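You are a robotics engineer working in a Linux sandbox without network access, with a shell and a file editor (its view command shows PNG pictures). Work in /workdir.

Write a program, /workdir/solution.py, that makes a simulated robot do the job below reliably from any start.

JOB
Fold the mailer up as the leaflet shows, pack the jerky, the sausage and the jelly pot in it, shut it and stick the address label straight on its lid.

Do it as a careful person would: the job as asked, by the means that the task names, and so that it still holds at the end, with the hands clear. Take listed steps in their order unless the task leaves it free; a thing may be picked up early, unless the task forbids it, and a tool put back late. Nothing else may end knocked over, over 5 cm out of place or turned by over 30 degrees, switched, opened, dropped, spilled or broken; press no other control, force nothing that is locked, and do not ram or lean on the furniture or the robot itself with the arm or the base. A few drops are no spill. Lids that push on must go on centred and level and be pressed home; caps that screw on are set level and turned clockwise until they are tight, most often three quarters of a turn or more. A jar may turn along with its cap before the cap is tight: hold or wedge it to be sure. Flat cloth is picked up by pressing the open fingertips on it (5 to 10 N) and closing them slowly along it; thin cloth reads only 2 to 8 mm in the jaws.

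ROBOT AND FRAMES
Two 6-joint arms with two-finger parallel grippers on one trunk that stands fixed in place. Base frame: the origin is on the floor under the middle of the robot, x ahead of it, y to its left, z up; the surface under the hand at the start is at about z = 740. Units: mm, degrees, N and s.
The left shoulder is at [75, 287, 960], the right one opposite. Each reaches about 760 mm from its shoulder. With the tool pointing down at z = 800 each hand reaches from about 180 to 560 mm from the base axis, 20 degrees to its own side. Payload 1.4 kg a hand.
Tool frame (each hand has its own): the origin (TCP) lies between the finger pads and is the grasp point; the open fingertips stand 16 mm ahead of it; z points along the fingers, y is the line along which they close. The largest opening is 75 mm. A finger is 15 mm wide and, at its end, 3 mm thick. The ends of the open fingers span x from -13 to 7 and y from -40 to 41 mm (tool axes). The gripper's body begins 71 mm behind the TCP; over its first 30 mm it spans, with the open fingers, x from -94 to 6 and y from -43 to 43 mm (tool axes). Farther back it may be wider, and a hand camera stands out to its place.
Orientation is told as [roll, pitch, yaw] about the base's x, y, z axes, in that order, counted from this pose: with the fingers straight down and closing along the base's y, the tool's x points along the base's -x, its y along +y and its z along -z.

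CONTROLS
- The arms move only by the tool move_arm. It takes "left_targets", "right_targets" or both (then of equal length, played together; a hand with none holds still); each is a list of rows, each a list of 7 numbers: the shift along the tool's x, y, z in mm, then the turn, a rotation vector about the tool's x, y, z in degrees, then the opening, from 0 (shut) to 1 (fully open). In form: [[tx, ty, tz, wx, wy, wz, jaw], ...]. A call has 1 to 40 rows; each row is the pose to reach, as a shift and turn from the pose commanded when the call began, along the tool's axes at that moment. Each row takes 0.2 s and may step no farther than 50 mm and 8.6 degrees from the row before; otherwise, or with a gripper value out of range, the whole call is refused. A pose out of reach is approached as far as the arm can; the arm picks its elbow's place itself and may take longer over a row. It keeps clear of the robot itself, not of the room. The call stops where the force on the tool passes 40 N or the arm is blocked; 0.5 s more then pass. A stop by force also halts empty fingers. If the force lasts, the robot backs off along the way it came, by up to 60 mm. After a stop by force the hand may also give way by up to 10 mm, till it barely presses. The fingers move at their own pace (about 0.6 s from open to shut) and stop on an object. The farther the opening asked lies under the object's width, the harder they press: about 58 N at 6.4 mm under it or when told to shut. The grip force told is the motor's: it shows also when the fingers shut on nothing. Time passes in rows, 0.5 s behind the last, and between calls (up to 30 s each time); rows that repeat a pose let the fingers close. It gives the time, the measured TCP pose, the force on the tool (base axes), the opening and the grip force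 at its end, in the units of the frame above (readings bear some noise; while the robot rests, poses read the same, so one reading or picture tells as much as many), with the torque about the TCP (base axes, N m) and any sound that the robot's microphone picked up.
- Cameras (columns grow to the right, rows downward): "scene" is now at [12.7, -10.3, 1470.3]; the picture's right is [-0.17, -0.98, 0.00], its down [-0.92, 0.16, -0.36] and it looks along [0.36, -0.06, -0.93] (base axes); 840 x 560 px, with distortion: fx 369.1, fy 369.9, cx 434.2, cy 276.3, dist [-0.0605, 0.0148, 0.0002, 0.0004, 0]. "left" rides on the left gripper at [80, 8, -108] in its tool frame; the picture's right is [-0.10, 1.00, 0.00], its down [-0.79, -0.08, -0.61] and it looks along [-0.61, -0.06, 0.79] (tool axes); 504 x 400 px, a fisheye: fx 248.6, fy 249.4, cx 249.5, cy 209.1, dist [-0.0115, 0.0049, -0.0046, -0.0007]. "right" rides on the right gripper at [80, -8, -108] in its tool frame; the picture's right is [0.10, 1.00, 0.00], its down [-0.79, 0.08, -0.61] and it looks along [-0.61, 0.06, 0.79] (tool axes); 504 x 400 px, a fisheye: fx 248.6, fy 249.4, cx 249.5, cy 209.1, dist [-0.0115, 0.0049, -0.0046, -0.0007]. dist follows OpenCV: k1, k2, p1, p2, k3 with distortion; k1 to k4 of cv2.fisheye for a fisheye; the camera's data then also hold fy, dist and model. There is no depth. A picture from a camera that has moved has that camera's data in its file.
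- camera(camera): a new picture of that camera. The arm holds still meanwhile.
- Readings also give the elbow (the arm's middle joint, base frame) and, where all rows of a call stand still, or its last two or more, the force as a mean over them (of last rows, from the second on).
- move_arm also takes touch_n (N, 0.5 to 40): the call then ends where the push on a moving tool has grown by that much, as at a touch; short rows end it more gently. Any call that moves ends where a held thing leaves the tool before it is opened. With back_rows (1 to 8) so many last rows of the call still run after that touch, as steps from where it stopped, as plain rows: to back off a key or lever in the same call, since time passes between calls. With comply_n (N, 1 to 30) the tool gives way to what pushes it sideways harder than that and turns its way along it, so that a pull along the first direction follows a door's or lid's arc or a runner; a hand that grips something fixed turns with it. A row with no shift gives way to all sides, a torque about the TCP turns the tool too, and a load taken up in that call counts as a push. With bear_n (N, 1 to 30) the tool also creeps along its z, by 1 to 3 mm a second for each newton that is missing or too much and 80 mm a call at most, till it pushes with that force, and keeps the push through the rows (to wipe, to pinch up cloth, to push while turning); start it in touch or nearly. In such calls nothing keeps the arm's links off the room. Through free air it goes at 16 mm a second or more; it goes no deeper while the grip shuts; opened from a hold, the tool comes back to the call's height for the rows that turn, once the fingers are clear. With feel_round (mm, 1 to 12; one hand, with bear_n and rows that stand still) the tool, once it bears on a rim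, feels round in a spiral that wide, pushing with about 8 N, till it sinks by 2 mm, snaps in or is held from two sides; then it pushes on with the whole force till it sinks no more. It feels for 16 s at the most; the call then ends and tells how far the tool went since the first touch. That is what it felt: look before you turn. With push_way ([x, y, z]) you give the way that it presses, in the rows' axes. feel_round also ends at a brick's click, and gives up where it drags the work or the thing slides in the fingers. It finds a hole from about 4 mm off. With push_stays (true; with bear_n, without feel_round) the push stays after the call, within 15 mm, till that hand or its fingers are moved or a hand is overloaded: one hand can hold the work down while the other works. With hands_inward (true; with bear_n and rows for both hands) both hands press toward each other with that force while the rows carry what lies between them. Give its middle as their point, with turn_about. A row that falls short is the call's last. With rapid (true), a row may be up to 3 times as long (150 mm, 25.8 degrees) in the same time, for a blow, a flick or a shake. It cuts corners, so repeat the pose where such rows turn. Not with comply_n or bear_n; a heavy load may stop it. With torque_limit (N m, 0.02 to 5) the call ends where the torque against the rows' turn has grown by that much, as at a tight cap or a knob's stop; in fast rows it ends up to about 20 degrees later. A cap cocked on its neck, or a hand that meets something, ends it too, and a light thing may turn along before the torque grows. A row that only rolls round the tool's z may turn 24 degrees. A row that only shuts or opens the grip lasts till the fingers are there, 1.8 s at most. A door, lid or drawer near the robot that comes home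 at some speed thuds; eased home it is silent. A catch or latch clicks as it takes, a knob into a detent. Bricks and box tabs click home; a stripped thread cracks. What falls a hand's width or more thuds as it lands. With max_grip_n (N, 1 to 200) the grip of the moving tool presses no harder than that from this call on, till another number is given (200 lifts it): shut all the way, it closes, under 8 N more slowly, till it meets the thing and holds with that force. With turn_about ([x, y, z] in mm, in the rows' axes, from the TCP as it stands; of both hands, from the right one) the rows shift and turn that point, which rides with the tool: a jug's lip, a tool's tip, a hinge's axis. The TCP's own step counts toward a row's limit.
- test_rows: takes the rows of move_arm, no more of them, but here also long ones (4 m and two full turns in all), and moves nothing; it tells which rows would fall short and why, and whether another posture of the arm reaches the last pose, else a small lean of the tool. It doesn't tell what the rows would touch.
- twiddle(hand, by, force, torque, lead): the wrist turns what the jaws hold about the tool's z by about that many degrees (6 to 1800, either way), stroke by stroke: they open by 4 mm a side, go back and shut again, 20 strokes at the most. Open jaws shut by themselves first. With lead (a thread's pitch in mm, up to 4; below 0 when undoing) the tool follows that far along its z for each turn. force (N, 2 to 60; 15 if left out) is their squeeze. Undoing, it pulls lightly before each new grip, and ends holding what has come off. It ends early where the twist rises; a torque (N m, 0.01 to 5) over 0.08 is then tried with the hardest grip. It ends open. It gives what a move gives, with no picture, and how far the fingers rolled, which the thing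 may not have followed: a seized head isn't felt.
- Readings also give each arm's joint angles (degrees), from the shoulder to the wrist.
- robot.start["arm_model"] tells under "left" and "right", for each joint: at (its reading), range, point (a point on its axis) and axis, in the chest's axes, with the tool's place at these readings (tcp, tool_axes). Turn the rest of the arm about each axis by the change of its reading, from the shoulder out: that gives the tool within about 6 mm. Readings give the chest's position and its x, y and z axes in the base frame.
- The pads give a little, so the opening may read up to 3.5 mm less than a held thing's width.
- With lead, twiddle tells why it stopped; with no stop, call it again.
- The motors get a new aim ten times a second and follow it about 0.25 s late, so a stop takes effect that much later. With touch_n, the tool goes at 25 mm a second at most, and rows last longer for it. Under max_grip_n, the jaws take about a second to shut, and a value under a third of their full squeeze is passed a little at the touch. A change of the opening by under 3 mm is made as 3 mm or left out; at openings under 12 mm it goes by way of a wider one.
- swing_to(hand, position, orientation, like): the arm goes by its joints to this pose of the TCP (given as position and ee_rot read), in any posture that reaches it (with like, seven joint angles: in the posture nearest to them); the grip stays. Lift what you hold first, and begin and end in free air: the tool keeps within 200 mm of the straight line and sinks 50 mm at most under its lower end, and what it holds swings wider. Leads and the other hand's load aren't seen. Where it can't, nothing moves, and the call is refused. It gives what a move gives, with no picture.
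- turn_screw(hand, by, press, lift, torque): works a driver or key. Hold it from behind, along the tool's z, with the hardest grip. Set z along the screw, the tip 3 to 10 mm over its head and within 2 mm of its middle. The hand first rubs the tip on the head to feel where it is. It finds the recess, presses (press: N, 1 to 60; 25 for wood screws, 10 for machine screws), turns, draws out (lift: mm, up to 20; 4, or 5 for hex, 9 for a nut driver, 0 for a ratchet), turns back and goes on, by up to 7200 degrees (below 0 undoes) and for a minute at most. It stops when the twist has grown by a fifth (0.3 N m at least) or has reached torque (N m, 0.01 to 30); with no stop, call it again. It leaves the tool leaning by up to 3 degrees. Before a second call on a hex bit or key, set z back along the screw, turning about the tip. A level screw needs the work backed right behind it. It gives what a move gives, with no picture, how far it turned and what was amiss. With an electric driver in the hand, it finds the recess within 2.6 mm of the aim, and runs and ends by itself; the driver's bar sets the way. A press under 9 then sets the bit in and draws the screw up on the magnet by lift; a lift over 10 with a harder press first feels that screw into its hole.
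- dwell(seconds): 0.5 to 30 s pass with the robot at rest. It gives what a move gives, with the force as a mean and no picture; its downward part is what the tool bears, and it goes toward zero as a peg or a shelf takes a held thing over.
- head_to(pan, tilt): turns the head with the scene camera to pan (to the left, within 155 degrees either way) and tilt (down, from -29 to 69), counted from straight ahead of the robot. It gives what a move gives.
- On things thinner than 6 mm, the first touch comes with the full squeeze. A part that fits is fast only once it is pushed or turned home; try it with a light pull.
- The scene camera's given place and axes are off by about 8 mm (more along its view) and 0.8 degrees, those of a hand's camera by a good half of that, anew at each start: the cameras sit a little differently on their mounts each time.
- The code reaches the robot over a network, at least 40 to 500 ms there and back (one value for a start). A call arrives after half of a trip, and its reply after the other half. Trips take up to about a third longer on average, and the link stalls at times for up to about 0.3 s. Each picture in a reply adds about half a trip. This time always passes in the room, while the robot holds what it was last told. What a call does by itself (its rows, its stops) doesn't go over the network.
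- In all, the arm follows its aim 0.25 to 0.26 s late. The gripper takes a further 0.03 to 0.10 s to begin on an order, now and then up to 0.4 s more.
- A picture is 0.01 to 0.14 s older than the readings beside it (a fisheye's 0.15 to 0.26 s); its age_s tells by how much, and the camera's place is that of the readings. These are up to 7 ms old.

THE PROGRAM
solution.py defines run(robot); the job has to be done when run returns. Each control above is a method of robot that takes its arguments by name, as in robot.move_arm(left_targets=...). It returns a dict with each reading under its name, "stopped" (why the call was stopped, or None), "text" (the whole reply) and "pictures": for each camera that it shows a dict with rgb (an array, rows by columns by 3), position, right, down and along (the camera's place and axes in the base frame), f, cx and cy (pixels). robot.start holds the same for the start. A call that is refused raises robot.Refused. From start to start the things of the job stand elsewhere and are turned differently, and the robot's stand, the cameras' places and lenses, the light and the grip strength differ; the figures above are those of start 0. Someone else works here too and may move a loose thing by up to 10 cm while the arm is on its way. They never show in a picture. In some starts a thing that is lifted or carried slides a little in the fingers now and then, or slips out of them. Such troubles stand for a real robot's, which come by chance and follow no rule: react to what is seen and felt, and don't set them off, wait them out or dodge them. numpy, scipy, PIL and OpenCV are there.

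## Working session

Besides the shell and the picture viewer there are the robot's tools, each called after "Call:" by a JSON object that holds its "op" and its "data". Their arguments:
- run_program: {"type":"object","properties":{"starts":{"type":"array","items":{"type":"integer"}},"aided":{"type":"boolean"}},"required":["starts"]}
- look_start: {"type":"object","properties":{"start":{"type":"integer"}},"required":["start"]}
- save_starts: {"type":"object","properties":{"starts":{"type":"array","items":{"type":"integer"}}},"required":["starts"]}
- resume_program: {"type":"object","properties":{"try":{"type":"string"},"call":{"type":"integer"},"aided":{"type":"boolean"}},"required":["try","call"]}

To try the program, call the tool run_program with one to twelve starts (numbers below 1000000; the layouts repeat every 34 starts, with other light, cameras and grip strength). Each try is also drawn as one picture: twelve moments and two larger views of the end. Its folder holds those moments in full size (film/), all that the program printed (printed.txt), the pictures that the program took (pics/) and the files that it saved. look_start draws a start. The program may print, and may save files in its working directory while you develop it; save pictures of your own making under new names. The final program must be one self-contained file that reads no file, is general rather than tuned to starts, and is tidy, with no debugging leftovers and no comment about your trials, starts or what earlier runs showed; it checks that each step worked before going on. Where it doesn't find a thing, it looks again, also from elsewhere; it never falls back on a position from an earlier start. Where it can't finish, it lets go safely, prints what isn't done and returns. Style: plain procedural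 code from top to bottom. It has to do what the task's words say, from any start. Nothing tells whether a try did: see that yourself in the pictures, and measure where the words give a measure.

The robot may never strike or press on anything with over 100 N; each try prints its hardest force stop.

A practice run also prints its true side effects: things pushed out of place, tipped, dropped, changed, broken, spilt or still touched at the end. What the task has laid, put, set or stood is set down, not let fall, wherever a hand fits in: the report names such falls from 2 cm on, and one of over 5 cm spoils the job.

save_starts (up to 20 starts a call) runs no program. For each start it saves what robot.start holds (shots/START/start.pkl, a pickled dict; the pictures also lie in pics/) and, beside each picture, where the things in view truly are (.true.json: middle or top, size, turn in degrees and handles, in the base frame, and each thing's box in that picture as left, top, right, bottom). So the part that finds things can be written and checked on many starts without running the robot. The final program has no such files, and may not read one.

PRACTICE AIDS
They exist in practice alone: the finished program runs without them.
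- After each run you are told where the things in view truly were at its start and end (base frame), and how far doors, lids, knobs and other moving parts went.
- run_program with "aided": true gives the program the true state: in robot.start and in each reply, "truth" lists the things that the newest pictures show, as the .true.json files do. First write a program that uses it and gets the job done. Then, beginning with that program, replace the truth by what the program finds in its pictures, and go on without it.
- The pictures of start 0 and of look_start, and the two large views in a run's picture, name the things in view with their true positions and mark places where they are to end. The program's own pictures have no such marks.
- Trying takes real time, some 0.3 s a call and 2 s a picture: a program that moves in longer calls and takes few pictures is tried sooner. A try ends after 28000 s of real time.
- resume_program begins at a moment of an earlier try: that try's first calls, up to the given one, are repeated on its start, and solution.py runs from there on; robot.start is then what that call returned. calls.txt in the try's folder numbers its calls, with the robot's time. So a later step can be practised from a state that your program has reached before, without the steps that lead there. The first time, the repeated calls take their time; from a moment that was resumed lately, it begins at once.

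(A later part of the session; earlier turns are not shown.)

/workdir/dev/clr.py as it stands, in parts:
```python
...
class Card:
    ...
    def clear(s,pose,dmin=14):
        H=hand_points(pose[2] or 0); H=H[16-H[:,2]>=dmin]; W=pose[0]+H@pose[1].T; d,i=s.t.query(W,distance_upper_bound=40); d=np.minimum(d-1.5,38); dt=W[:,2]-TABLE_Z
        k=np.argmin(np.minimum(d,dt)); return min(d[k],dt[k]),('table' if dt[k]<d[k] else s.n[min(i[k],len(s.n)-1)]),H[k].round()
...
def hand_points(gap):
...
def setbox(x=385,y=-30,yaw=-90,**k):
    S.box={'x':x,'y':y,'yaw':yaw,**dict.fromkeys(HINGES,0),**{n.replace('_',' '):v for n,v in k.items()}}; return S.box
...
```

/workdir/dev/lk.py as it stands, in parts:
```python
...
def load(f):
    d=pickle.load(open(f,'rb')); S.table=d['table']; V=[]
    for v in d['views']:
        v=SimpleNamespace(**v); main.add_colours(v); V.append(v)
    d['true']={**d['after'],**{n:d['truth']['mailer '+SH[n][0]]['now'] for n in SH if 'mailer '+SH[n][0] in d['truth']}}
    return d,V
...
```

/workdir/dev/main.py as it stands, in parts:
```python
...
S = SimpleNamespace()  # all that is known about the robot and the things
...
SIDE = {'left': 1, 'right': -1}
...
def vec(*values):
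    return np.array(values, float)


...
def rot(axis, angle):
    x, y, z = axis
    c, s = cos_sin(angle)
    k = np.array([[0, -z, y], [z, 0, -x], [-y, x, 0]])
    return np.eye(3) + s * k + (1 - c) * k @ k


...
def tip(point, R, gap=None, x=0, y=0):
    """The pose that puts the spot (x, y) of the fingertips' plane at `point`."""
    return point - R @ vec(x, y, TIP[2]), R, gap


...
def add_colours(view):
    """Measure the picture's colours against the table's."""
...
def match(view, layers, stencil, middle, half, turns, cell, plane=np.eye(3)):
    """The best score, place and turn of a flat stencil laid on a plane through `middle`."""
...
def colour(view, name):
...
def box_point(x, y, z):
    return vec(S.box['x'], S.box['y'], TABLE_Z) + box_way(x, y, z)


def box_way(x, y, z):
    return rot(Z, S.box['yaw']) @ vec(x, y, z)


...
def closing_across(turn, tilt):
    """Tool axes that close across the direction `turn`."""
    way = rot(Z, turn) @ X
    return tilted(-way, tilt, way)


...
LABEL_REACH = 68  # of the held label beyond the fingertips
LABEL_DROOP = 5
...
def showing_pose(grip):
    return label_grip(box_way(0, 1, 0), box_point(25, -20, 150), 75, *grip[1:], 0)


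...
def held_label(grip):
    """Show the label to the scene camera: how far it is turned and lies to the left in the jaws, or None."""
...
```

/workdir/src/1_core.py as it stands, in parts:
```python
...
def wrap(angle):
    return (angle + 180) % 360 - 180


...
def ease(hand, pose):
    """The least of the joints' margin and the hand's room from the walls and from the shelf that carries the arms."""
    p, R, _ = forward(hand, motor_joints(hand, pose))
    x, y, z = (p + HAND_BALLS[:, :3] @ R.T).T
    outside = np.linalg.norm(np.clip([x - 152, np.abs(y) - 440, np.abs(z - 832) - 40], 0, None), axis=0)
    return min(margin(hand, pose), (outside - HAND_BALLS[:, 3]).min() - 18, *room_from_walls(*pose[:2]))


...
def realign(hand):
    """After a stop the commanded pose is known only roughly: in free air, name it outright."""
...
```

```bash
cd /workdir; grep -h "right_front_" runs/111_*/log.txt | cut -c1-120 | head -50; sed -n '/== 10/,/== 15/p' runs/111_start30/log.txt | cut -c1-170
```

```text
  353 right_front_:1502 F=92 r[ 82 -74 45]g0
  354 right_front_:1503 F=87 r[ 79 -97 108]g0
  344 right_front_:1502 F=92 r[ 83 -76 45]g0
  345 right_front_:1503 F=87 r[ 82 -96 108]g0
  414 right_front_:1502 F=92 r[ 82 -74 45]g0
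  415 right_front_:1503 F=87 r[ 82 -97 108]g0
  349 right_front_:1502 F=92 r[ 81 -72 46]g0
  350 right_front_:1503 F=88 r[ 81 -96 108]g0
  337 right_front_:1502 F=92 r[ 83 -72 46]g0
  338 right_front_:1503 F=87 r[ 80 -96 109]g0
  324 right_front_:1502 F=92 r[ 83 -74 45]g0
  325 right_front_:1503 F=86 r[ 83 -95 107]g0
  420 right_front_:1501 M356,174,0 y-125 t0 lid=-0 tf=-4 rw=20 r[ 87 -41 135]g0
  421 right_front_:1502 M354,177,0 y-127 t0 rw=12 r[ 85 -41 51]g0
  422 right_front_:1503 M341,179,0 y-134 t0 lid=-5 rw=15 r[ 97 -85 92]g0
  492 right_front_:1501 M336,159,0 y-127 t0 rw=75 r[ 86 -103 108]g0
  493 right_front_:1502 B=83 r[ 57 -113  83]g0 right hand out of reach, approached as far as the arm can:row 5 (row 5: t
  329 right_front_:1502 F=92 r[ 81 -72 45]g0
  330 right_front_:1503 F=88 r[ 81 -97 109]g0
  343 right_front_:1502 F=92 r[ 81 -73 45]g0
  344 right_front_:1503 F=86 r[ 81 -96 107]g0
  312 right_front_:1502 F=92 r[ 81 -73 47]g0
  313 right_front_:1503 F=86 r[ 82 -96 108]g0
  454 right_front_:1502 F=92 r[ 82 -74 47]g0
  455 right_front_:1503 F=87 r[ 81 -96 108]g0
  373 right_front_:1502 F=92 r[ 81 -71 45]g0
  374 right_front_:1503 F=87 r[ 79 -97 107]g0
  322 right_front_:1501 lid=-11 r[ 80 -104 109]g0
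  323 right_front_:1502 F=92 r[ 82 -73 46]g0
  324 right_front_:1503 F=87 r[ 81 -95 107]g0
== 10 packing the sausage call 516 t1068 real 1623
  519 find sausage left 0.75 err [-4.  0.] 0
  523 pick:1049 sausa476,472,55 y171 t1 l[-496  96  48]g36
  524 put_in:1660 sausa320,164,132 y91 t1 l[-188 -61 125]g36
  525 put_in:1663 sausa388,-26,59 y90 t1 l[ 2 7 55]g36
  526 put_in:1666 sausa388,-25,21 y90 t0 l[ 1 7 16]g36
  529 push_sausage:1650 M411,-23,1 y-99 t0 sausa427,-27,22 y81 t5 l[ 3 25 23]g0
  530 push_sausage:1651 sausa425,-27,21 y81 t0 l[-3 5 20]g0
  537 LOOK lies_in_mail:1678 d0.007 0.1s err -7.2,-0.2,-0.1 lt=90/95 li=90/85
  537 find sausage scene 0.76 err [-4. -1.] 0
== 11 packing the jerky call 537 t1114 real 1674
  540 find jerky left 0.73 err [-10.  -2.] 0
  544 pick:1049 jerky274,424,56 y-130 t0 l[-415 -208  52]g52
  545 put_in:1660 jerky379,166,132 y82 t1 l[-189 -60 128]g52
  546 put_in:1663 jerky395,-29,58 y81 t1 l[ 2 -11 56]g52
  547 put_in:1666 jerky398,-31,44 y80 t9 l[ 3 -8 37]g54
  548 put_in:1668 jerky403,-32,28 y81 t45 l[ 6 7 32]g61
  555 LOOK lies_in_mail:1678 d0.008 0.1s err -6.9,-0.2,-0.2 lt=90/95 li=90/85
  555 find jerky scene 0.44 err [-3. -1.] 1
== 12 packing the jelly pot call 555 t1156 real 1722
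  558 find jelly pot left 0.98 err [-10.   2.] -0
  562 pick:1049 jelly235,532,63 y-103 t1 l[-522 -265  58]g45
  563 put_in:1660 jelly379,169,134 y-162 t1 l[-190 -60 127]g45
  564 put_in:1663 jelly396,-27,88 y-162 t1 l[ 1 -10 83]g45
  565 put_in:1666 jelly396,-25,66 y-162 t3 l[ 1 -11 59]g46
  566 put_in:1668 jelly396,-25,42 y-162 t0 l[ 2 -10 47]g55
  573 LOOK lies_in_mail:1678 d0.008 0.1s err -7.2,-0.3,-0.1 lt=90/95 li=90/85
  573 find jelly pot scene 0.87 err [ 3. -2.] -0
== 13 folding in the wings of the lid call 573 t1191 real 1763
  579 crease_wings:1756 lw=88 rw=87 l[-94 44 147]g2 r[ 91 44 150]g2
  580 crease_wings:1759 lw=118 rw=67 l[-75 48 147]g2 r[104 48 149]g2
  582 crease_wings:1759 M413,-23,1 y-100 t0 lw=67 rw=117 l[-106  49 147]g2 r[ 73 49 150]g2
  584 crease_wings:1761 lw=65 rw=65 l[-106  49 147]g2 r[105 50 149]g2
  594 LOOK look_at_lid:1729 d0.000 1.9s err -7.4,-1.0,0.1 lid=-7/-11 lt=90/95 li=90/85
== 14 folding in the tuck flap call 594 t1239 real 1858
  597 bend_flap:1785 M421,-22,0 y-101 t0 tf=10 l[-10 104 232]g9
  598 bend_flap:1786 M426,-24,0 y-100 t0 lid=-8 tf=19 l[-13 95 221]g2
  599 bend_flap:1787 M440,-31,1 y-100 t0 lid=-16 tf=102 l[ -9 95 188]g2
  601 bend_flap:1789 lid=-13 tf=56 l[-10 99 209]g2
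  610 LOOK look_at_lid:1729 d0.000 2.0s err -7.2,-1.0,0.4 tf=55/56 lt=90/95 li=90/85
== 15 shutting the lid call 610 t1278 real 1918
```

```bash
cd /workdir; grep -h "tuck_flap:186[4-9]" runs/111_*/log.txt | cut -c1-120; sed -n '/== 4/,/== 5/p' runs/111_start5/log.txt | cut -c1-170 | grep -v felt;  for s in 5 1 3; do sed -n '/== 16/,$p' runs/111_start$s/log.txt | cut -c1-170; done
```

```text
  674 tuck_flap:1864 lid=91 tf=88 l[ 53 -44 63]g72
  654 tuck_flap:1864 lid=91 tf=88 l[ 54 -42 63]g72
  721 tuck_flap:1864 lid=91 tf=88 l[ 55 -42 64]g72
  673 tuck_flap:1864 lid=91 tf=88 l[ 53 -41 63]g72
  644 tuck_flap:1864 lid=91 tf=88 l[ 54 -41 63]g72
  629 tuck_flap:1864 lid=91 tf=88 l[ 54 -41 63]g72
  648 tuck_flap:1864 lid=82 tf=96 lw=89 l[ 54 -40 72]g72
  646 tuck_flap:1864 lid=91 tf=88 l[ 54 -43 63]g72
  766 tuck_flap:1864 lid=90 tf=89 l[ 55 -39 66]g73
  676 tuck_flap:1864 lid=91 tf=88 l[ 55 -42 62]g72
  645 tuck_flap:1864 lid=91 tf=88 lw=89 rw=89 l[ 54 -44 62]g72
== 4 folding up the back wall call 201 t386 real 514
  247 LOOK fold_back_wa:1376 d0.000 0.6s err 2.1,-4.8,-0.0 rfe=-15/-11
  256 LOOK look_at_wall:1337 d0.000 1.3s err 2.3,-4.9,-0.1 rfe=-15/-11
  298 LOOK fold_back_wa:1376 d0.001 0.6s err 2.3,-4.6,-0.0 rfe=-15/-11
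  307 LOOK look_at_wall:1337 d0.000 1.4s err 2.6,-4.9,-0.1 rfe=-15/-11
  326 hook:1307 B=5 lid=4 l[ 1 312 35]g0
  327 hook:1308 B=0 lid=-0 l[ 0 325 35]g0
  343 hook:1313 B=5 lid=5 l[ 0 309 36]g0
  344 hook:1314 B=11 lid=11 tf=4 l[ 0 297 84]g0
  345 fold_back_wa:1373 B=65 lid=9 tf=-1 l[ 0 111 130]g0
  346 fold_back_wa:1375 B=84 lid=0 l[-3 68 51]g0
  349 LOOK fold_back_wa:1376 d0.020 0.5s err 2.9,-4.1,-0.3 B=85/84 rfe=-15/-11
  350 overbend:1321 B=92 l[-1 60 60]g0
  351 overbend:1321 B=97 l[ 1 55 58]g0
  352 overbend:1321 B=104 l[ 0 48 55]g0
  353 overbend:1321 B=109 lid=-5 l[ 2 44 52]g0
  354 overbend:1321 B=115 lid=-13 l[ 3 37 51]g0
  355 overbend:1321 B=125 lid=-28 l[ 2 28 46]g0
  356 overbend:1321 B=135 lid=-42 l[ 2 21 40]g0
  357 overbend:1321 B=137 lid=-44 lbe=-4 rbe=-4 l[ 2 20 39]g0
  358 overbend:1323 B=141 lid=-49 lbe=-11 rbe=-11 l[ 1 16 36]g0
  359 overbend:1323 B=143 lid=-52 lbe=-17 rbe=-17 l[ 1 15 34]g0
  360 overbend:1327 B=146 lid=-55 lbe=-25 rbe=-25 
  361 overbend:1328 B=79 lid=-30 lbe=-11 rbe=-11 l[ -2 112 21]g0
  370 LOOK look_at_wall:1337 d0.001 2.1s err 3.3,-7.5,0.2 lbe=-15/-11 rfe=-14/-11 rbe=-13/-11
== 5 turning call 370 t717 real 1026
== 16 sticking the label on call 776 t1573 real 2257
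  783 LOOK push_mailer_:1929 d0.000 0.1s err 38.7,-0.3,10.1 lt=90/95 li=90/85 rt=90/93 ri=90/86
  784 find label scene 0.84 err [ 2. -8.] 0
  788 find label right 0.83 err [ 3. -6.] 1
  790 take_label:2021 addre392,-395,121 y-118 t50 r[ 365 -101 150]g0
  791 held_label:2027 addre486,-46,134 y-90 t22 r[ 27 -21 148]g0
  held (45, 0, -1) (np.float64(0.0), np.float64(-1.0000000000000004))
  793 lay_label:2053 addre487,-41,101 y-90 t45 r[ 23 -10 129]g0
  794 lay_label:2054 addre487,-44,76 y-91 t2 r[ 23 -21 83]g0
  798 lay_label:2060 addre486,-44,71 y-91 t2 r[ 24 -45 81]g16
  826 LOOK stick_label:2090 d0.000 0.1s err 38.3,-1.2,9.6 lt=90/95 li=90/85 rt=90/93 ri=90/86
  826 find label scene 0.88 err [ 4.1 -5.2] 1
== 16 sticking the label on call 684 t1218 real 1887
  691 LOOK push_mailer_:1929 d0.000 0.1s err 40.7,-0.4,1.7 lt=90/95 li=90/85 rt=90/87
  692 find label scene None
  694 find label right None
  696 find label scene 0.70 err [-7. -4.] -2
  700 find label right 0.77 err [-9. -5.] 0
  702 take_label:2021 addre481,-474,128 y-83 t49 r[456 -47 150]g0
  703 held_label:2027 addre491,-42,135 y-86 t23 r[ 27 -20 149]g0
  held (45, -15, -1) (np.float64(0.0), np.float64(3.999999999999998))
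  705 lay_label:2053 addre494,-44,104 y-86 t44 r[ 29 -10 128]g0
  706 lay_label:2054 addre493,-45,77 y-87 t2 r[ 28 -22 80]g0
  710 lay_label:2060 addre491,-45,71 y-87 t2 r[ 28 -44 82]g16
  738 LOOK stick_label:2090 d0.000 0.2s err 40.8,-2.1,1.5 lt=90/95 li=90/85 rt=90/87
  738 find label scene 0.84 err [-6.6 -1. ] 0
== 16 sticking the label on call 639 t1116 real 1758
  646 LOOK push_mailer_:1929 d0.000 0.1s err 45.6,4.5,5.0 lt=90/94 li=90/85
  647 find label scene 0.74 err [ 4. -3.] -0
  651 find label right 0.82 err [ 6. -2.] 0
  653 take_label:2021 addre365,-469,130 y-121 t50 r[ 437 -140 151]g0
  654 held_label:2027 addre473,-43,137 y-88 t21 r[ 27 -21 148]g0
  held (45, 0, -1) (np.float64(-1.5), np.float64(2.60138446103219))
  656 lay_label:2053 addre478,-43,107 y-86 t45 r[ 28 -11 128]g0
  657 lay_label:2054 addre475,-45,78 y-87 t2 r[ 27 -23 79]g0
  661 lay_label:2060 addre472,-45,71 y-86 t2 r[ 28 -45 81]g16
  689 LOOK stick_label:2090 d0.000 0.1s err 44.4,3.4,5.3 lt=90/94 li=90/85
  689 find label scene 0.87 err [ 2.9 -0.6] 0
```

```bash
cd /workdir/dev; cat > t47.py <<'E'
from clr import *
import pickle,glob,re
for run in sorted(glob.glob('/workdir/runs/%s_*'%sys.argv[1])):
    log=open(run+'/log.txt').read()
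    if 'held (' not in log: continue
    F=sorted(glob.glob(run+'/look*.pkl')); o=run[-8:]
    for f in F[-4:]:
        d=pickle.load(open(f,'rb')); T=d['truth']; b=d['after']
        l,r=vec(*T['mailer left wall top']['centre']),vec(*T['mailer right wall top']['centre']); c=(l+r)/2; yaw=np.degrees(np.arctan2(*(r-l)[1::-1]))
        o+=f" | {b['x']-c[0]:5.1f},{b['y']-c[1]:5.1f},{wrap(b['yaw']-yaw):4.1f}"
    a=T['address label']; p=(vec(*a['centre'])-c)@rot(Z,yaw)
    print(o,'label',p[:2],round(wrap(a['yaw']-yaw),1))
E
python t47.py 111; python t47.py 109; cd ..; grep -c "hook:1308" runs/111_*/log.txt | tr '\n' ' '; for r in runs/109_* runs/111_*; do echo $r $(grep -c "LOOK fold_front" $r/log.txt) $(grep -c "LOOK fold_back" $r/log.txt) $(grep -c "LOOK raise_side" $r/log.txt) $(grep -c "LOOK fold_ears" $r/log.txt) $(grep -c "LOOK lay_out" $r/log.txt) $(grep -c "LOOK look_at_lid" $r/log.txt); done
```

```text
1_start1 |  -9.0, -3.0,-0.2 |  -7.3, -3.1, 0.1 |  -8.8,  0.1, 0.5 |  -8.2, -1.6, 0.6 label [24.   9.8] 0.1
_start12 |  -0.6,  1.7,-0.6 |  -0.9,  1.5,-0.2 |  -0.4,  3.4, 0.5 |  -0.4,  2.4, 0.1 label [25.7  3.7] 0.1
_start16 |  -8.7, -4.6,-1.4 |  -7.6, -4.3,-0.5 |  -7.3, -2.1, 0.1 |  -7.2, -3.5, 0.1 label [24.7  3.1] 0.8
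_start19 |  -0.3, -2.9,-0.1 |  -0.3, -2.6,-0.1 |   0.5, -2.1, 0.2 |   0.2, -2.7,-0.4 label [24.6  1.7] 0.1
_start25 |   6.2, -0.6, 0.1 |   6.8, -1.2, 0.1 |   6.7,  0.7, 0.4 |   7.3, -0.4, 0.1 label [23.5 -1. ] 0.7
1_start3 |   1.0, -0.7, 0.4 |   1.4, -1.1, 0.1 |   1.6,  1.0, 0.7 |   1.4, -0.1, 0.4 label [25.6  1.7] 1.1
_start30 |  -8.3, -1.3, 0.8 |  -8.2, -1.0, 0.6 |  -7.4,  0.1, 0.2 |  -8.5, -0.3, 0.3 label [26.5 -2. ] 1.0
_start33 |  -2.2, -5.4,-0.4 |  -1.0, -5.9,-0.5 |   1.0, -7.2,-0.6 |   0.6, -7.1,-0.8 label [25.7  2.7] -0.9
1_start5 |   0.5, -5.4, 0.9 |   0.7, -5.6, 0.7 |   1.7, -4.8, 0.1 |   1.8, -5.7,-0.2 label [24.4 15.6] -0.7
1_start7 |  -5.9, -4.8,-0.1 |  -4.9, -6.0,-0.7 |  -4.0, -3.8,-0.6 |  -4.6, -4.6,-0.6 label [24.5 -1. ] -0.3
1_start9 |  -7.4, -4.3, 0.3 |  -7.3, -4.3, 0.1 |  -7.1, -3.9, 0.3 |  -6.6, -4.7, 0.1 label [26.8  5.9] 0.7
9_start0 |   4.3, -1.2, 0.3 |   3.7, -1.3, 0.7 |   5.0, -0.6, 0.5 |   5.2, -0.8, 0.6 label [25.  -1.3] -0.9
_start10 |  -4.6, -0.2, 0.6 |  -4.1,  0.7, 0.2 |  -4.3,  2.4, 0.4 |  -4.5,  1.1, 0.3 label [22.6  1.1] -0.3
_start18 |   6.6,  5.6, 1.2 |   7.4,  5.0, 0.6 |   7.5,  6.2, 1.0 |   7.3,  5.7, 0.6 label [25.7  4.6] -0.1
9_start2 |  -2.9, -2.0,-0.2 |  -2.4, -1.9,-0.2 |  -1.1, -0.4, 0.2 |  -1.5, -1.5, 0.0 label [24.4  6.8] 0.1
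_start30 | -32.1,-14.2,-149.4 |  -6.7, -0.2,-179.7 |  -5.7, -0.7,-179.3 |  -5.9, -0.9,-179.8 label [438.9 183.4] 90.7
_start31 |  -3.3,  1.8, 0.4 |  -3.2,  1.7, 0.3 |  -2.1,  2.2, 0.2 |  -2.7,  1.4, 0.1 label [24.7  5.6] -0.1
runs/111_start1/log.txt:4 runs/111_start12/log.txt:3 runs/111_start16/log.txt:3 runs/111_start19/log.txt:3 runs/111_start25/log.txt:4 runs/111_start29/log.txt:2 runs/111_start3/log.txt:3 runs/111_start30/log.txt:3 runs/111_start33/log.txt:3 runs/111_start5/log.txt:3 runs/111_start7/log.txt:3 runs/111_start9/log.txt:4 runs/109_start0 1 1 2 2 4 4
runs/109_start10 1 1 2 2 7 4
runs/109_start12 1 1 2 2 5 3
runs/109_start18 1 1 2 2 5 4
runs/109_start19 1 1 1 5 5 0
runs/109_start2 1 1 2 2 5 4
runs/109_start25 1 1 2 2 4 3
runs/109_start3 1 1 1 5 9 0
runs/109_start30 1 1 2 3 6 3
runs/109_start31 1 1 2 2 9 4
runs/109_start7 1 1 2 3 7 0
runs/109_start9 1 1 2 2 5 1
runs/111_start1 1 1 2 2 5 4
runs/111_start12 1 1 2 2 5 4
runs/111_start16 1 1 2 2 10 4
runs/111_start19 1 1 2 3 5 4
runs/111_start25 1 1 2 2 5 4
runs/111_start29 1 1 1 1 4 0
runs/111_start3 1 1 2 2 3 4
runs/111_start30 1 1 2 2 6 4
runs/111_start33 1 1 2 2 4 4
runs/111_start5 1 3 2 2 4 4
runs/111_start7 1 1 2 2 8 4
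runs/111_start9 1 1 2 2 5 4
```

```bash
cd /workdir; ls runs/111_start5/pics | tail -8; tail -45 runs/111_start5/calls.txt | head -14 | cut -c1-200; cat runs/111_start5/pics/$(ls runs/111_start5/pics | grep json | tail -1); ls dev/ck2 | wc -l
```

```text
839_scene.json
839_scene.png
869_scene.json
869_scene.png
871_left.json
871_left.png
873_right.json
873_right.png
782 1596.3 s dwell
783 1596.7 s camera
784 1597.3 s camera
785 1607.6 s move_arm
786 1608.8 s move_arm
787 1610.2 s dwell
788 1610.5 s camera
789 1613.4 s move_arm
790 1622.2 s move_arm
791 1625.3 s move_arm
792 1625.7 s camera
793 1628.2 s move_arm
794 1632.2 s move_arm
795 1636.3 s move_arm
{"position": [328.9, -478.4, 1029.2], "right": [-0.9908, 0.1302, -0.0362], "down": [0.0147, 0.3698, 0.9289], "along": [0.1343, 0.9199, -0.3684], "f": 248.6, "cx": 249.5, "cy": 209.1, "fy": 249.4, "dist": [-0.0115, 0.0049, -0.0046, -0.0007], "model": "fisheye", "age_s": 0.163}700
```

```bash
cd /workdir/dev; cat > t48.py <<'E'
from clr import *
import pickle,glob,re,json,os
from PIL import Image
for run in sorted(glob.glob('/workdir/runs/111_*')+glob.glob('/workdir/runs/109_*')):
    log=open(run+'/log.txt').read()
    m=re.search(r'(\d+) held_label.*r\[ ?(-?\d+) +(-?\d+) +(-?\d+)\].*\n(?:.*realign.*\n)?  held \((\d+), (-?\d+), (-?\d+)\) \(',log)
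    if not m: continue
    F=sorted(glob.glob(run+'/look*.pkl')); d=pickle.load(open(F[-2],'rb')); S.box=d['after']; v0=d['views'][0]
    f=sorted(glob.glob(run+'/pics/*_scene.png'))[-2]
    if 'start30' in run: f=[x for x in sorted(glob.glob(run+'/pics/*_scene.png'))][-2]
    view=SimpleNamespace(**v0); view.rgb=np.array(Image.open(f).convert('RGB')); add_colours(view)
    grip=tuple(map(int,m.groups()[4:])); fingertips=box_point(*map(int,m.groups()[1:4])); R=showing_pose(grip)[1]
    upward=R[:,1]*np.sign(R[2,1]); along=rot(upward,-grip[1])@R[:,2]
    plane=np.column_stack([along,np.cross(upward,along),upward])@rot(Y,LABEL_DROOP)
    layers,middle=[colour(view,'white')],fingertips+(LABEL_REACH-42)*plane[:,0]
    _,middle,turn=match(view,layers,label_stencil,middle,24,range(-40,41,5),3,plane)
    score,middle,turn=match(view,layers,label_stencil,middle,6,turn+np.arange(-5,5.1,.5),1,plane)
    T=pickle.load(open(F[-1],'rb'))['truth']; l,r=vec(*T['mailer left wall top']['centre']),vec(*T['mailer right wall top']['centre']); c=(l+r)/2; yaw=np.degrees(np.arctan2(*(r-l)[1::-1]))
    p=(vec(*T['address label']['centre'])-c)@rot(Z,yaw)
    print(run[-11:],grip,round(score,2),'along',((middle-fingertips)@plane@rot(Z,turn))[:2]-(26,0),'final',p[:2])
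E
python t48.py
```

```text
/109_start0 (45, 15, 1) 0.73 along [-1. -3.] final [25.  -1.3]
109_start10 (45, 45, 1) 0.7 along [-3. -3.] final [22.6  1.1]
109_start18 (45, 0, -1) 0.78 along [-0.1  2.7] final [25.7  4.6]
/109_start2 (45, 0, -1) 0.79 along [6. 4.] final [24.4  6.8]
109_start31 (45, 0, -1) 0.83 along [3. 1.] final [24.7  5.6]
/111_start1 (45, -15, -1) 0.78 along [6. 4.] final [24.   9.8]
111_start12 (45, 0, -1) 0.8 along [-2.  4.] final [25.7  3.7]
111_start16 (45, 15, 1) 0.66 along [11.1 -2. ] final [24.7  3.1]
111_start19 (45, 15, 1) 0.78 along [ 3. -4.] final [24.6  1.7]
111_start25 (45, 15, 1) 0.7 along [-1.  1.] final [23.5 -1. ]
/111_start3 (45, 0, -1) 0.77 along [-2.  2.] final [25.6  1.7]
111_start30 (45, 45, 1) 0.74 along [-30.  -3.] final [26.5 -2. ]
111_start33 (45, 0, -1) 0.82 along [-0.  4.] final [25.7  2.7]
/111_start5 (45, 0, -1) 0.82 along [16.  0.] final [24.4 15.6]
/111_start7 (45, 30, 1) 0.72 along [ 1. -5.] final [24.5 -1. ]
/111_start9 (45, 0, -1) 0.78 along [-2.  5.] final [26.8  5.9]
```

```bash
cd /workdir/dev; sed -n 40,80p clr.py; cat > t49.py <<'E'
from clr import *
S.walls=vec(750,700)
for lid in (-12,0):
  for by in (-30,45):
    setbox(385,by,lid=lid); c=Card(S.box)
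    for roll in (0,15,20,25):
      o=f'lid{lid} y{by} roll{roll}'
      for tilt in (0,20,40):
        R=closing_across(90,tilt); Rr=rot(box_way(1,0,0),roll)@R
        for y in (34,):
          mid=box_point(0,y,3+18); res=[]
          for up in (0,20,45,80,110):
            p=tip(mid+Rr@R.T@(Z*(9-18+up)),Rr,47); res.append((c.clear(p,0),ease('left',p)))
          w=min(res,key=lambda r:r[0][0]); o+=f' | t{tilt} {w[0][0]:.0f} {w[0][1]} {w[0][2]} e{min(r[1] for r in res):.0f}'
      print(o)
E
python t49.py
```

```text
    for a in(-1,0,1):
        for b in(-1,0,1):
            for c in(-1,0,1): P.append((90+17*a,18*b,-118+17*c))
    _c[gap]=np.array(P,float); return _c[gap]
def setbox(x=385,y=-30,yaw=-90,**k):
    S.box={'x':x,'y':y,'yaw':yaw,**dict.fromkeys(HINGES,0),**{n.replace('_',' '):v for n,v in k.items()}}; return S.box
def ck(run,k):
    import pickle,glob,os,re
    n=int(re.search(rf'\b{k}@(\d+)',open(f'/workdir/runs/{run}/printed.txt').read()).group(1))
    t=float(open(f'/workdir/runs/{run}/calls.txt').read().split('\n')[n-1].split()[1]) if n else 0
    c=[]
    for f in glob.glob('/workdir/dev/ck2/*.pkl'):
        if abs(float(os.path.basename(f).split('_')[0])-t)<3:
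            a,b=pickle.load(open(f,'rb'))
            if b['n']==n and b['k']==k: c.append((abs(float(os.path.basename(f).split('_')[0])-t),-os.path.getmtime(f),a))
    vars(S).update(min(c,key=lambda x:x[:2])[2]); return len(c)
def layout(d):
    import pickle
    vars(S).update(pickle.loads(pickle.dumps(d))); S.walls=vec(750,S.table.left+40); S.wariness=dict.fromkeys(FOODS,0); S.packed=[]
lid-12 y-30 roll0 | t0 9 back [-2. 27. 16.] e-26 | t20 7 floor [ 7. 27. 16.] e25 | t40 5 floor [ 7. 27. 16.] e50
lid-12 y-30 roll15 | t0 2 floor [ -2. -27.  16.] e26 | t20 1 floor [  7. -27.  16.] e53 | t40 -1 floor [  7. -24.  16.] e62
lid-12 y-30 roll20 | t0 1 floor [ -2. -27.  16.] e35 | t20 0 floor [  7. -27.  16.] e60 | t40 -1 table [  7. -27.  16.] e56
lid-12 y-30 roll25 | t0 -1 floor [ -2. -27.  16.] e40 | t20 -1 floor [  3. -24.  16.] e65 | t40 -3 table [  7. -27.  16.] e50
lid-12 y45 roll0 | t0 9 back [-2. 27. 16.] e16 | t20 7 floor [ 7. 27. 16.] e36 | t40 5 floor [ 7. 27. 16.] e53
lid-12 y45 roll15 | t0 2 floor [ -2. -27.  16.] e40 | t20 1 floor [  7. -27.  16.] e60 | t40 -1 floor [  7. -24.  16.] e51
lid-12 y45 roll20 | t0 1 floor [ -2. -27.  16.] e47 | t20 0 floor [  7. -27.  16.] e58 | t40 -1 table [  7. -27.  16.] e45
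lid-12 y45 roll25 | t0 -1 floor [ -2. -27.  16.] e54 | t20 -1 floor [  3. -24.  16.] e52 | t40 -3 table [  7. -27.  16.] e39
lid0 y-30 roll0 | t0 9 back [-2. 27. 16.] e-26 | t20 7 floor [ 7. 27. 16.] e25 | t40 5 floor [ 7. 27. 16.] e50
lid0 y-30 roll15 | t0 2 floor [ -2. -27.  16.] e26 | t20 1 floor [  7. -27.  16.] e53 | t40 -1 floor [  7. -24.  16.] e62
lid0 y-30 roll20 | t0 1 floor [ -2. -27.  16.] e35 | t20 0 floor [  7. -27.  16.] e60 | t40 -1 table [  7. -27.  16.] e56
lid0 y-30 roll25 | t0 -1 floor [ -2. -27.  16.] e40 | t20 -1 floor [  3. -24.  16.] e65 | t40 -3 table [  7. -27.  16.] e50
lid0 y45 roll0 | t0 9 back [-2. 27. 16.] e16 | t20 7 floor [ 7. 27. 16.] e36 | t40 5 floor [ 7. 27. 16.] e53
lid0 y45 roll15 | t0 2 floor [ -2. -27.  16.] e40 | t20 1 floor [  7. -27.  16.] e60 | t40 -1 floor [  7. -24.  16.] e51
lid0 y45 roll20 | t0 1 floor [ -2. -27.  16.] e47 | t20 0 floor [  7. -27.  16.] e58 | t40 -1 table [  7. -27.  16.] e45
lid0 y45 roll25 | t0 -1 floor [ -2. -27.  16.] e54 | t20 -1 floor [  3. -24.  16.] e52 | t40 -3 table [  7. -27.  16.] e39
```

```bash
cd /workdir/dev; cat > t49.py <<'E'
from clr import *
S.walls=vec(750,700)
LOCK={f'{s}_{p}':90 for s in SIDE for p in ('outer','top','inner','front_ear','back_ear')}
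for lid in (-12,0):
  for by in (-30,):
    setbox(385,by,lid=lid,front=88,back=88,**LOCK); c=Card(S.box,skip=('floor',))
    for roll in (15,20,25):
      for y in (30,34):
        o=f'lid{lid} roll{roll} y{y}'
        for tilt in (0,10,20,40):
            R=closing_across(90,tilt); Rr=rot(box_way(1,0,0),roll)@R
            mid=box_point(0,y,3+21); res=[]
            for up in (0,20,45,80,110):
                p=tip(mid+Rr@R.T@(Z*(9-18+up)),Rr,47); H=hand_points(47); W=p[0]+H@p[1].T; d,i=c.t.query(W); k=d.argmin(); res.append((d[k]-1.5,c.n[i[k]],H[k].round(),up,ease('left',p)))
            w=min(res,key=lambda r:r[0]); o+=f' | t{tilt} {w[0]:.0f} {w[1]} {w[2]} up{w[3]} e{min(r[4] for r in res):.0f}'
        print(o)
E
python t49.py; grep -h "put_in:1660 saus" ../runs/111*/log.txt | head -30 | cut -c1-100 | awk 'NR%2==0'
```

```text
lid-12 roll15 y30 | t0 2 back [-2. 27. 16.] up0 e27 | t10 2 back [ 7. 27. 16.] up0 e42 | t20 2 back [ 7. 27. 16.] up0 e54 | t40 -1 lid [  5.  45. -48.] up0 e61
lid-12 roll15 y34 | t0 -1 back [-2. 27. 16.] up0 e26 | t10 -1 back [-2. 27. 16.] up0 e41 | t20 -1 back [-2. 27. 16.] up0 e53 | t40 -1 back [-1. 28. 12.] up0 e62
lid-12 roll20 y30 | t0 2 right inner [-94. -39. -60.] up0 e36 | t10 2 back [ 7. 27. 16.] up0 e49 | t20 2 back [ 7. 27. 16.] up0 e61 | t40 1 lid [  6.  60. -71.] up0 e55
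lid-12 roll20 y34 | t0 -1 back [-2. 27. 16.] up0 e35 | t10 -1 back [-2. 27. 16.] up0 e49 | t20 -1 back [-2. 27. 16.] up0 e60 | t40 -1 back [-2. 27. 16.] up0 e56
lid-12 roll25 y30 | t0 -1 right inner [-94. -39. -60.] up0 e41 | t10 2 back [ 7. 27. 16.] up0 e55 | t20 2 back [ 7. 27. 16.] up0 e66 | t40 1 back [ 7. 27. 16.] up0 e50
lid-12 roll25 y34 | t0 -0 right top [-94. -60. -71.] up0 e40 | t10 -0 back [ 7. 27. 16.] up0 e54 | t20 -1 back [ 7. 28. 12.] up0 e65 | t40 -1 back [ 3. 28. 12.] up0 e51
lid0 roll15 y30 | t0 0 lid [-84.  60. -85.] up0 e27 | t10 -1 lid [-64.  60. -71.] up0 e42 | t20 -1 lid [-44.  60. -71.] up0 e54 | t40 -1 lid [  0.  47. -54.] up0 e61
lid0 roll15 y34 | t0 -1 back [-2. 27. 16.] up0 e26 | t10 -1 back [-2. 27. 16.] up0 e41 | t20 -1 back [-2. 27. 16.] up0 e53 | t40 -1 lid [-20.  47. -54.] up0 e62
lid0 roll20 y30 | t0 2 right inner [-94. -39. -60.] up0 e36 | t10 2 back [ 7. 27. 16.] up0 e49 | t20 2 back [ 7. 27. 16.] up0 e61 | t40 -0 lid [ -4.  60. -71.] up0 e55
lid0 roll20 y34 | t0 -1 back [-2. 27. 16.] up0 e35 | t10 -1 back [-2. 27. 16.] up0 e49 | t20 -1 back [-2. 27. 16.] up0 e60 | t40 -1 lid [  5.  45. -48.] up0 e56
lid0 roll25 y30 | t0 -1 right inner [-94. -39. -60.] up0 e41 | t10 2 back [ 7. 27. 16.] up0 e55 | t20 2 back [ 7. 27. 16.] up0 e66 | t40 1 back [ 7. 27. 16.] up0 e50
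lid0 roll25 y34 | t0 -0 right top [-94. -60. -71.] up0 e40 | t10 -0 back [ 7. 27. 16.] up0 e54 | t20 -1 back [ 7. 28. 12.] up0 e65 | t40 -1 back [ 3. 28. 12.] up0 e51
  523 put_in:1660 sausa319,175,134 y92 t1 l[-191 -61 127]g36
  533 put_in:1660 sausa324,170,134 y-90 t0 l[-189 -61 126]g36
  504 put_in:1660 sausa334,172,134 y90 t1 l[-190 -60 126]g35
  520 put_in:1660 sausa316,174,134 y92 t1 l[-191 -62 124]g36
  544 put_in:1660 sausa332,173,133 y90 t1 l[-188 -58 126]g36
```

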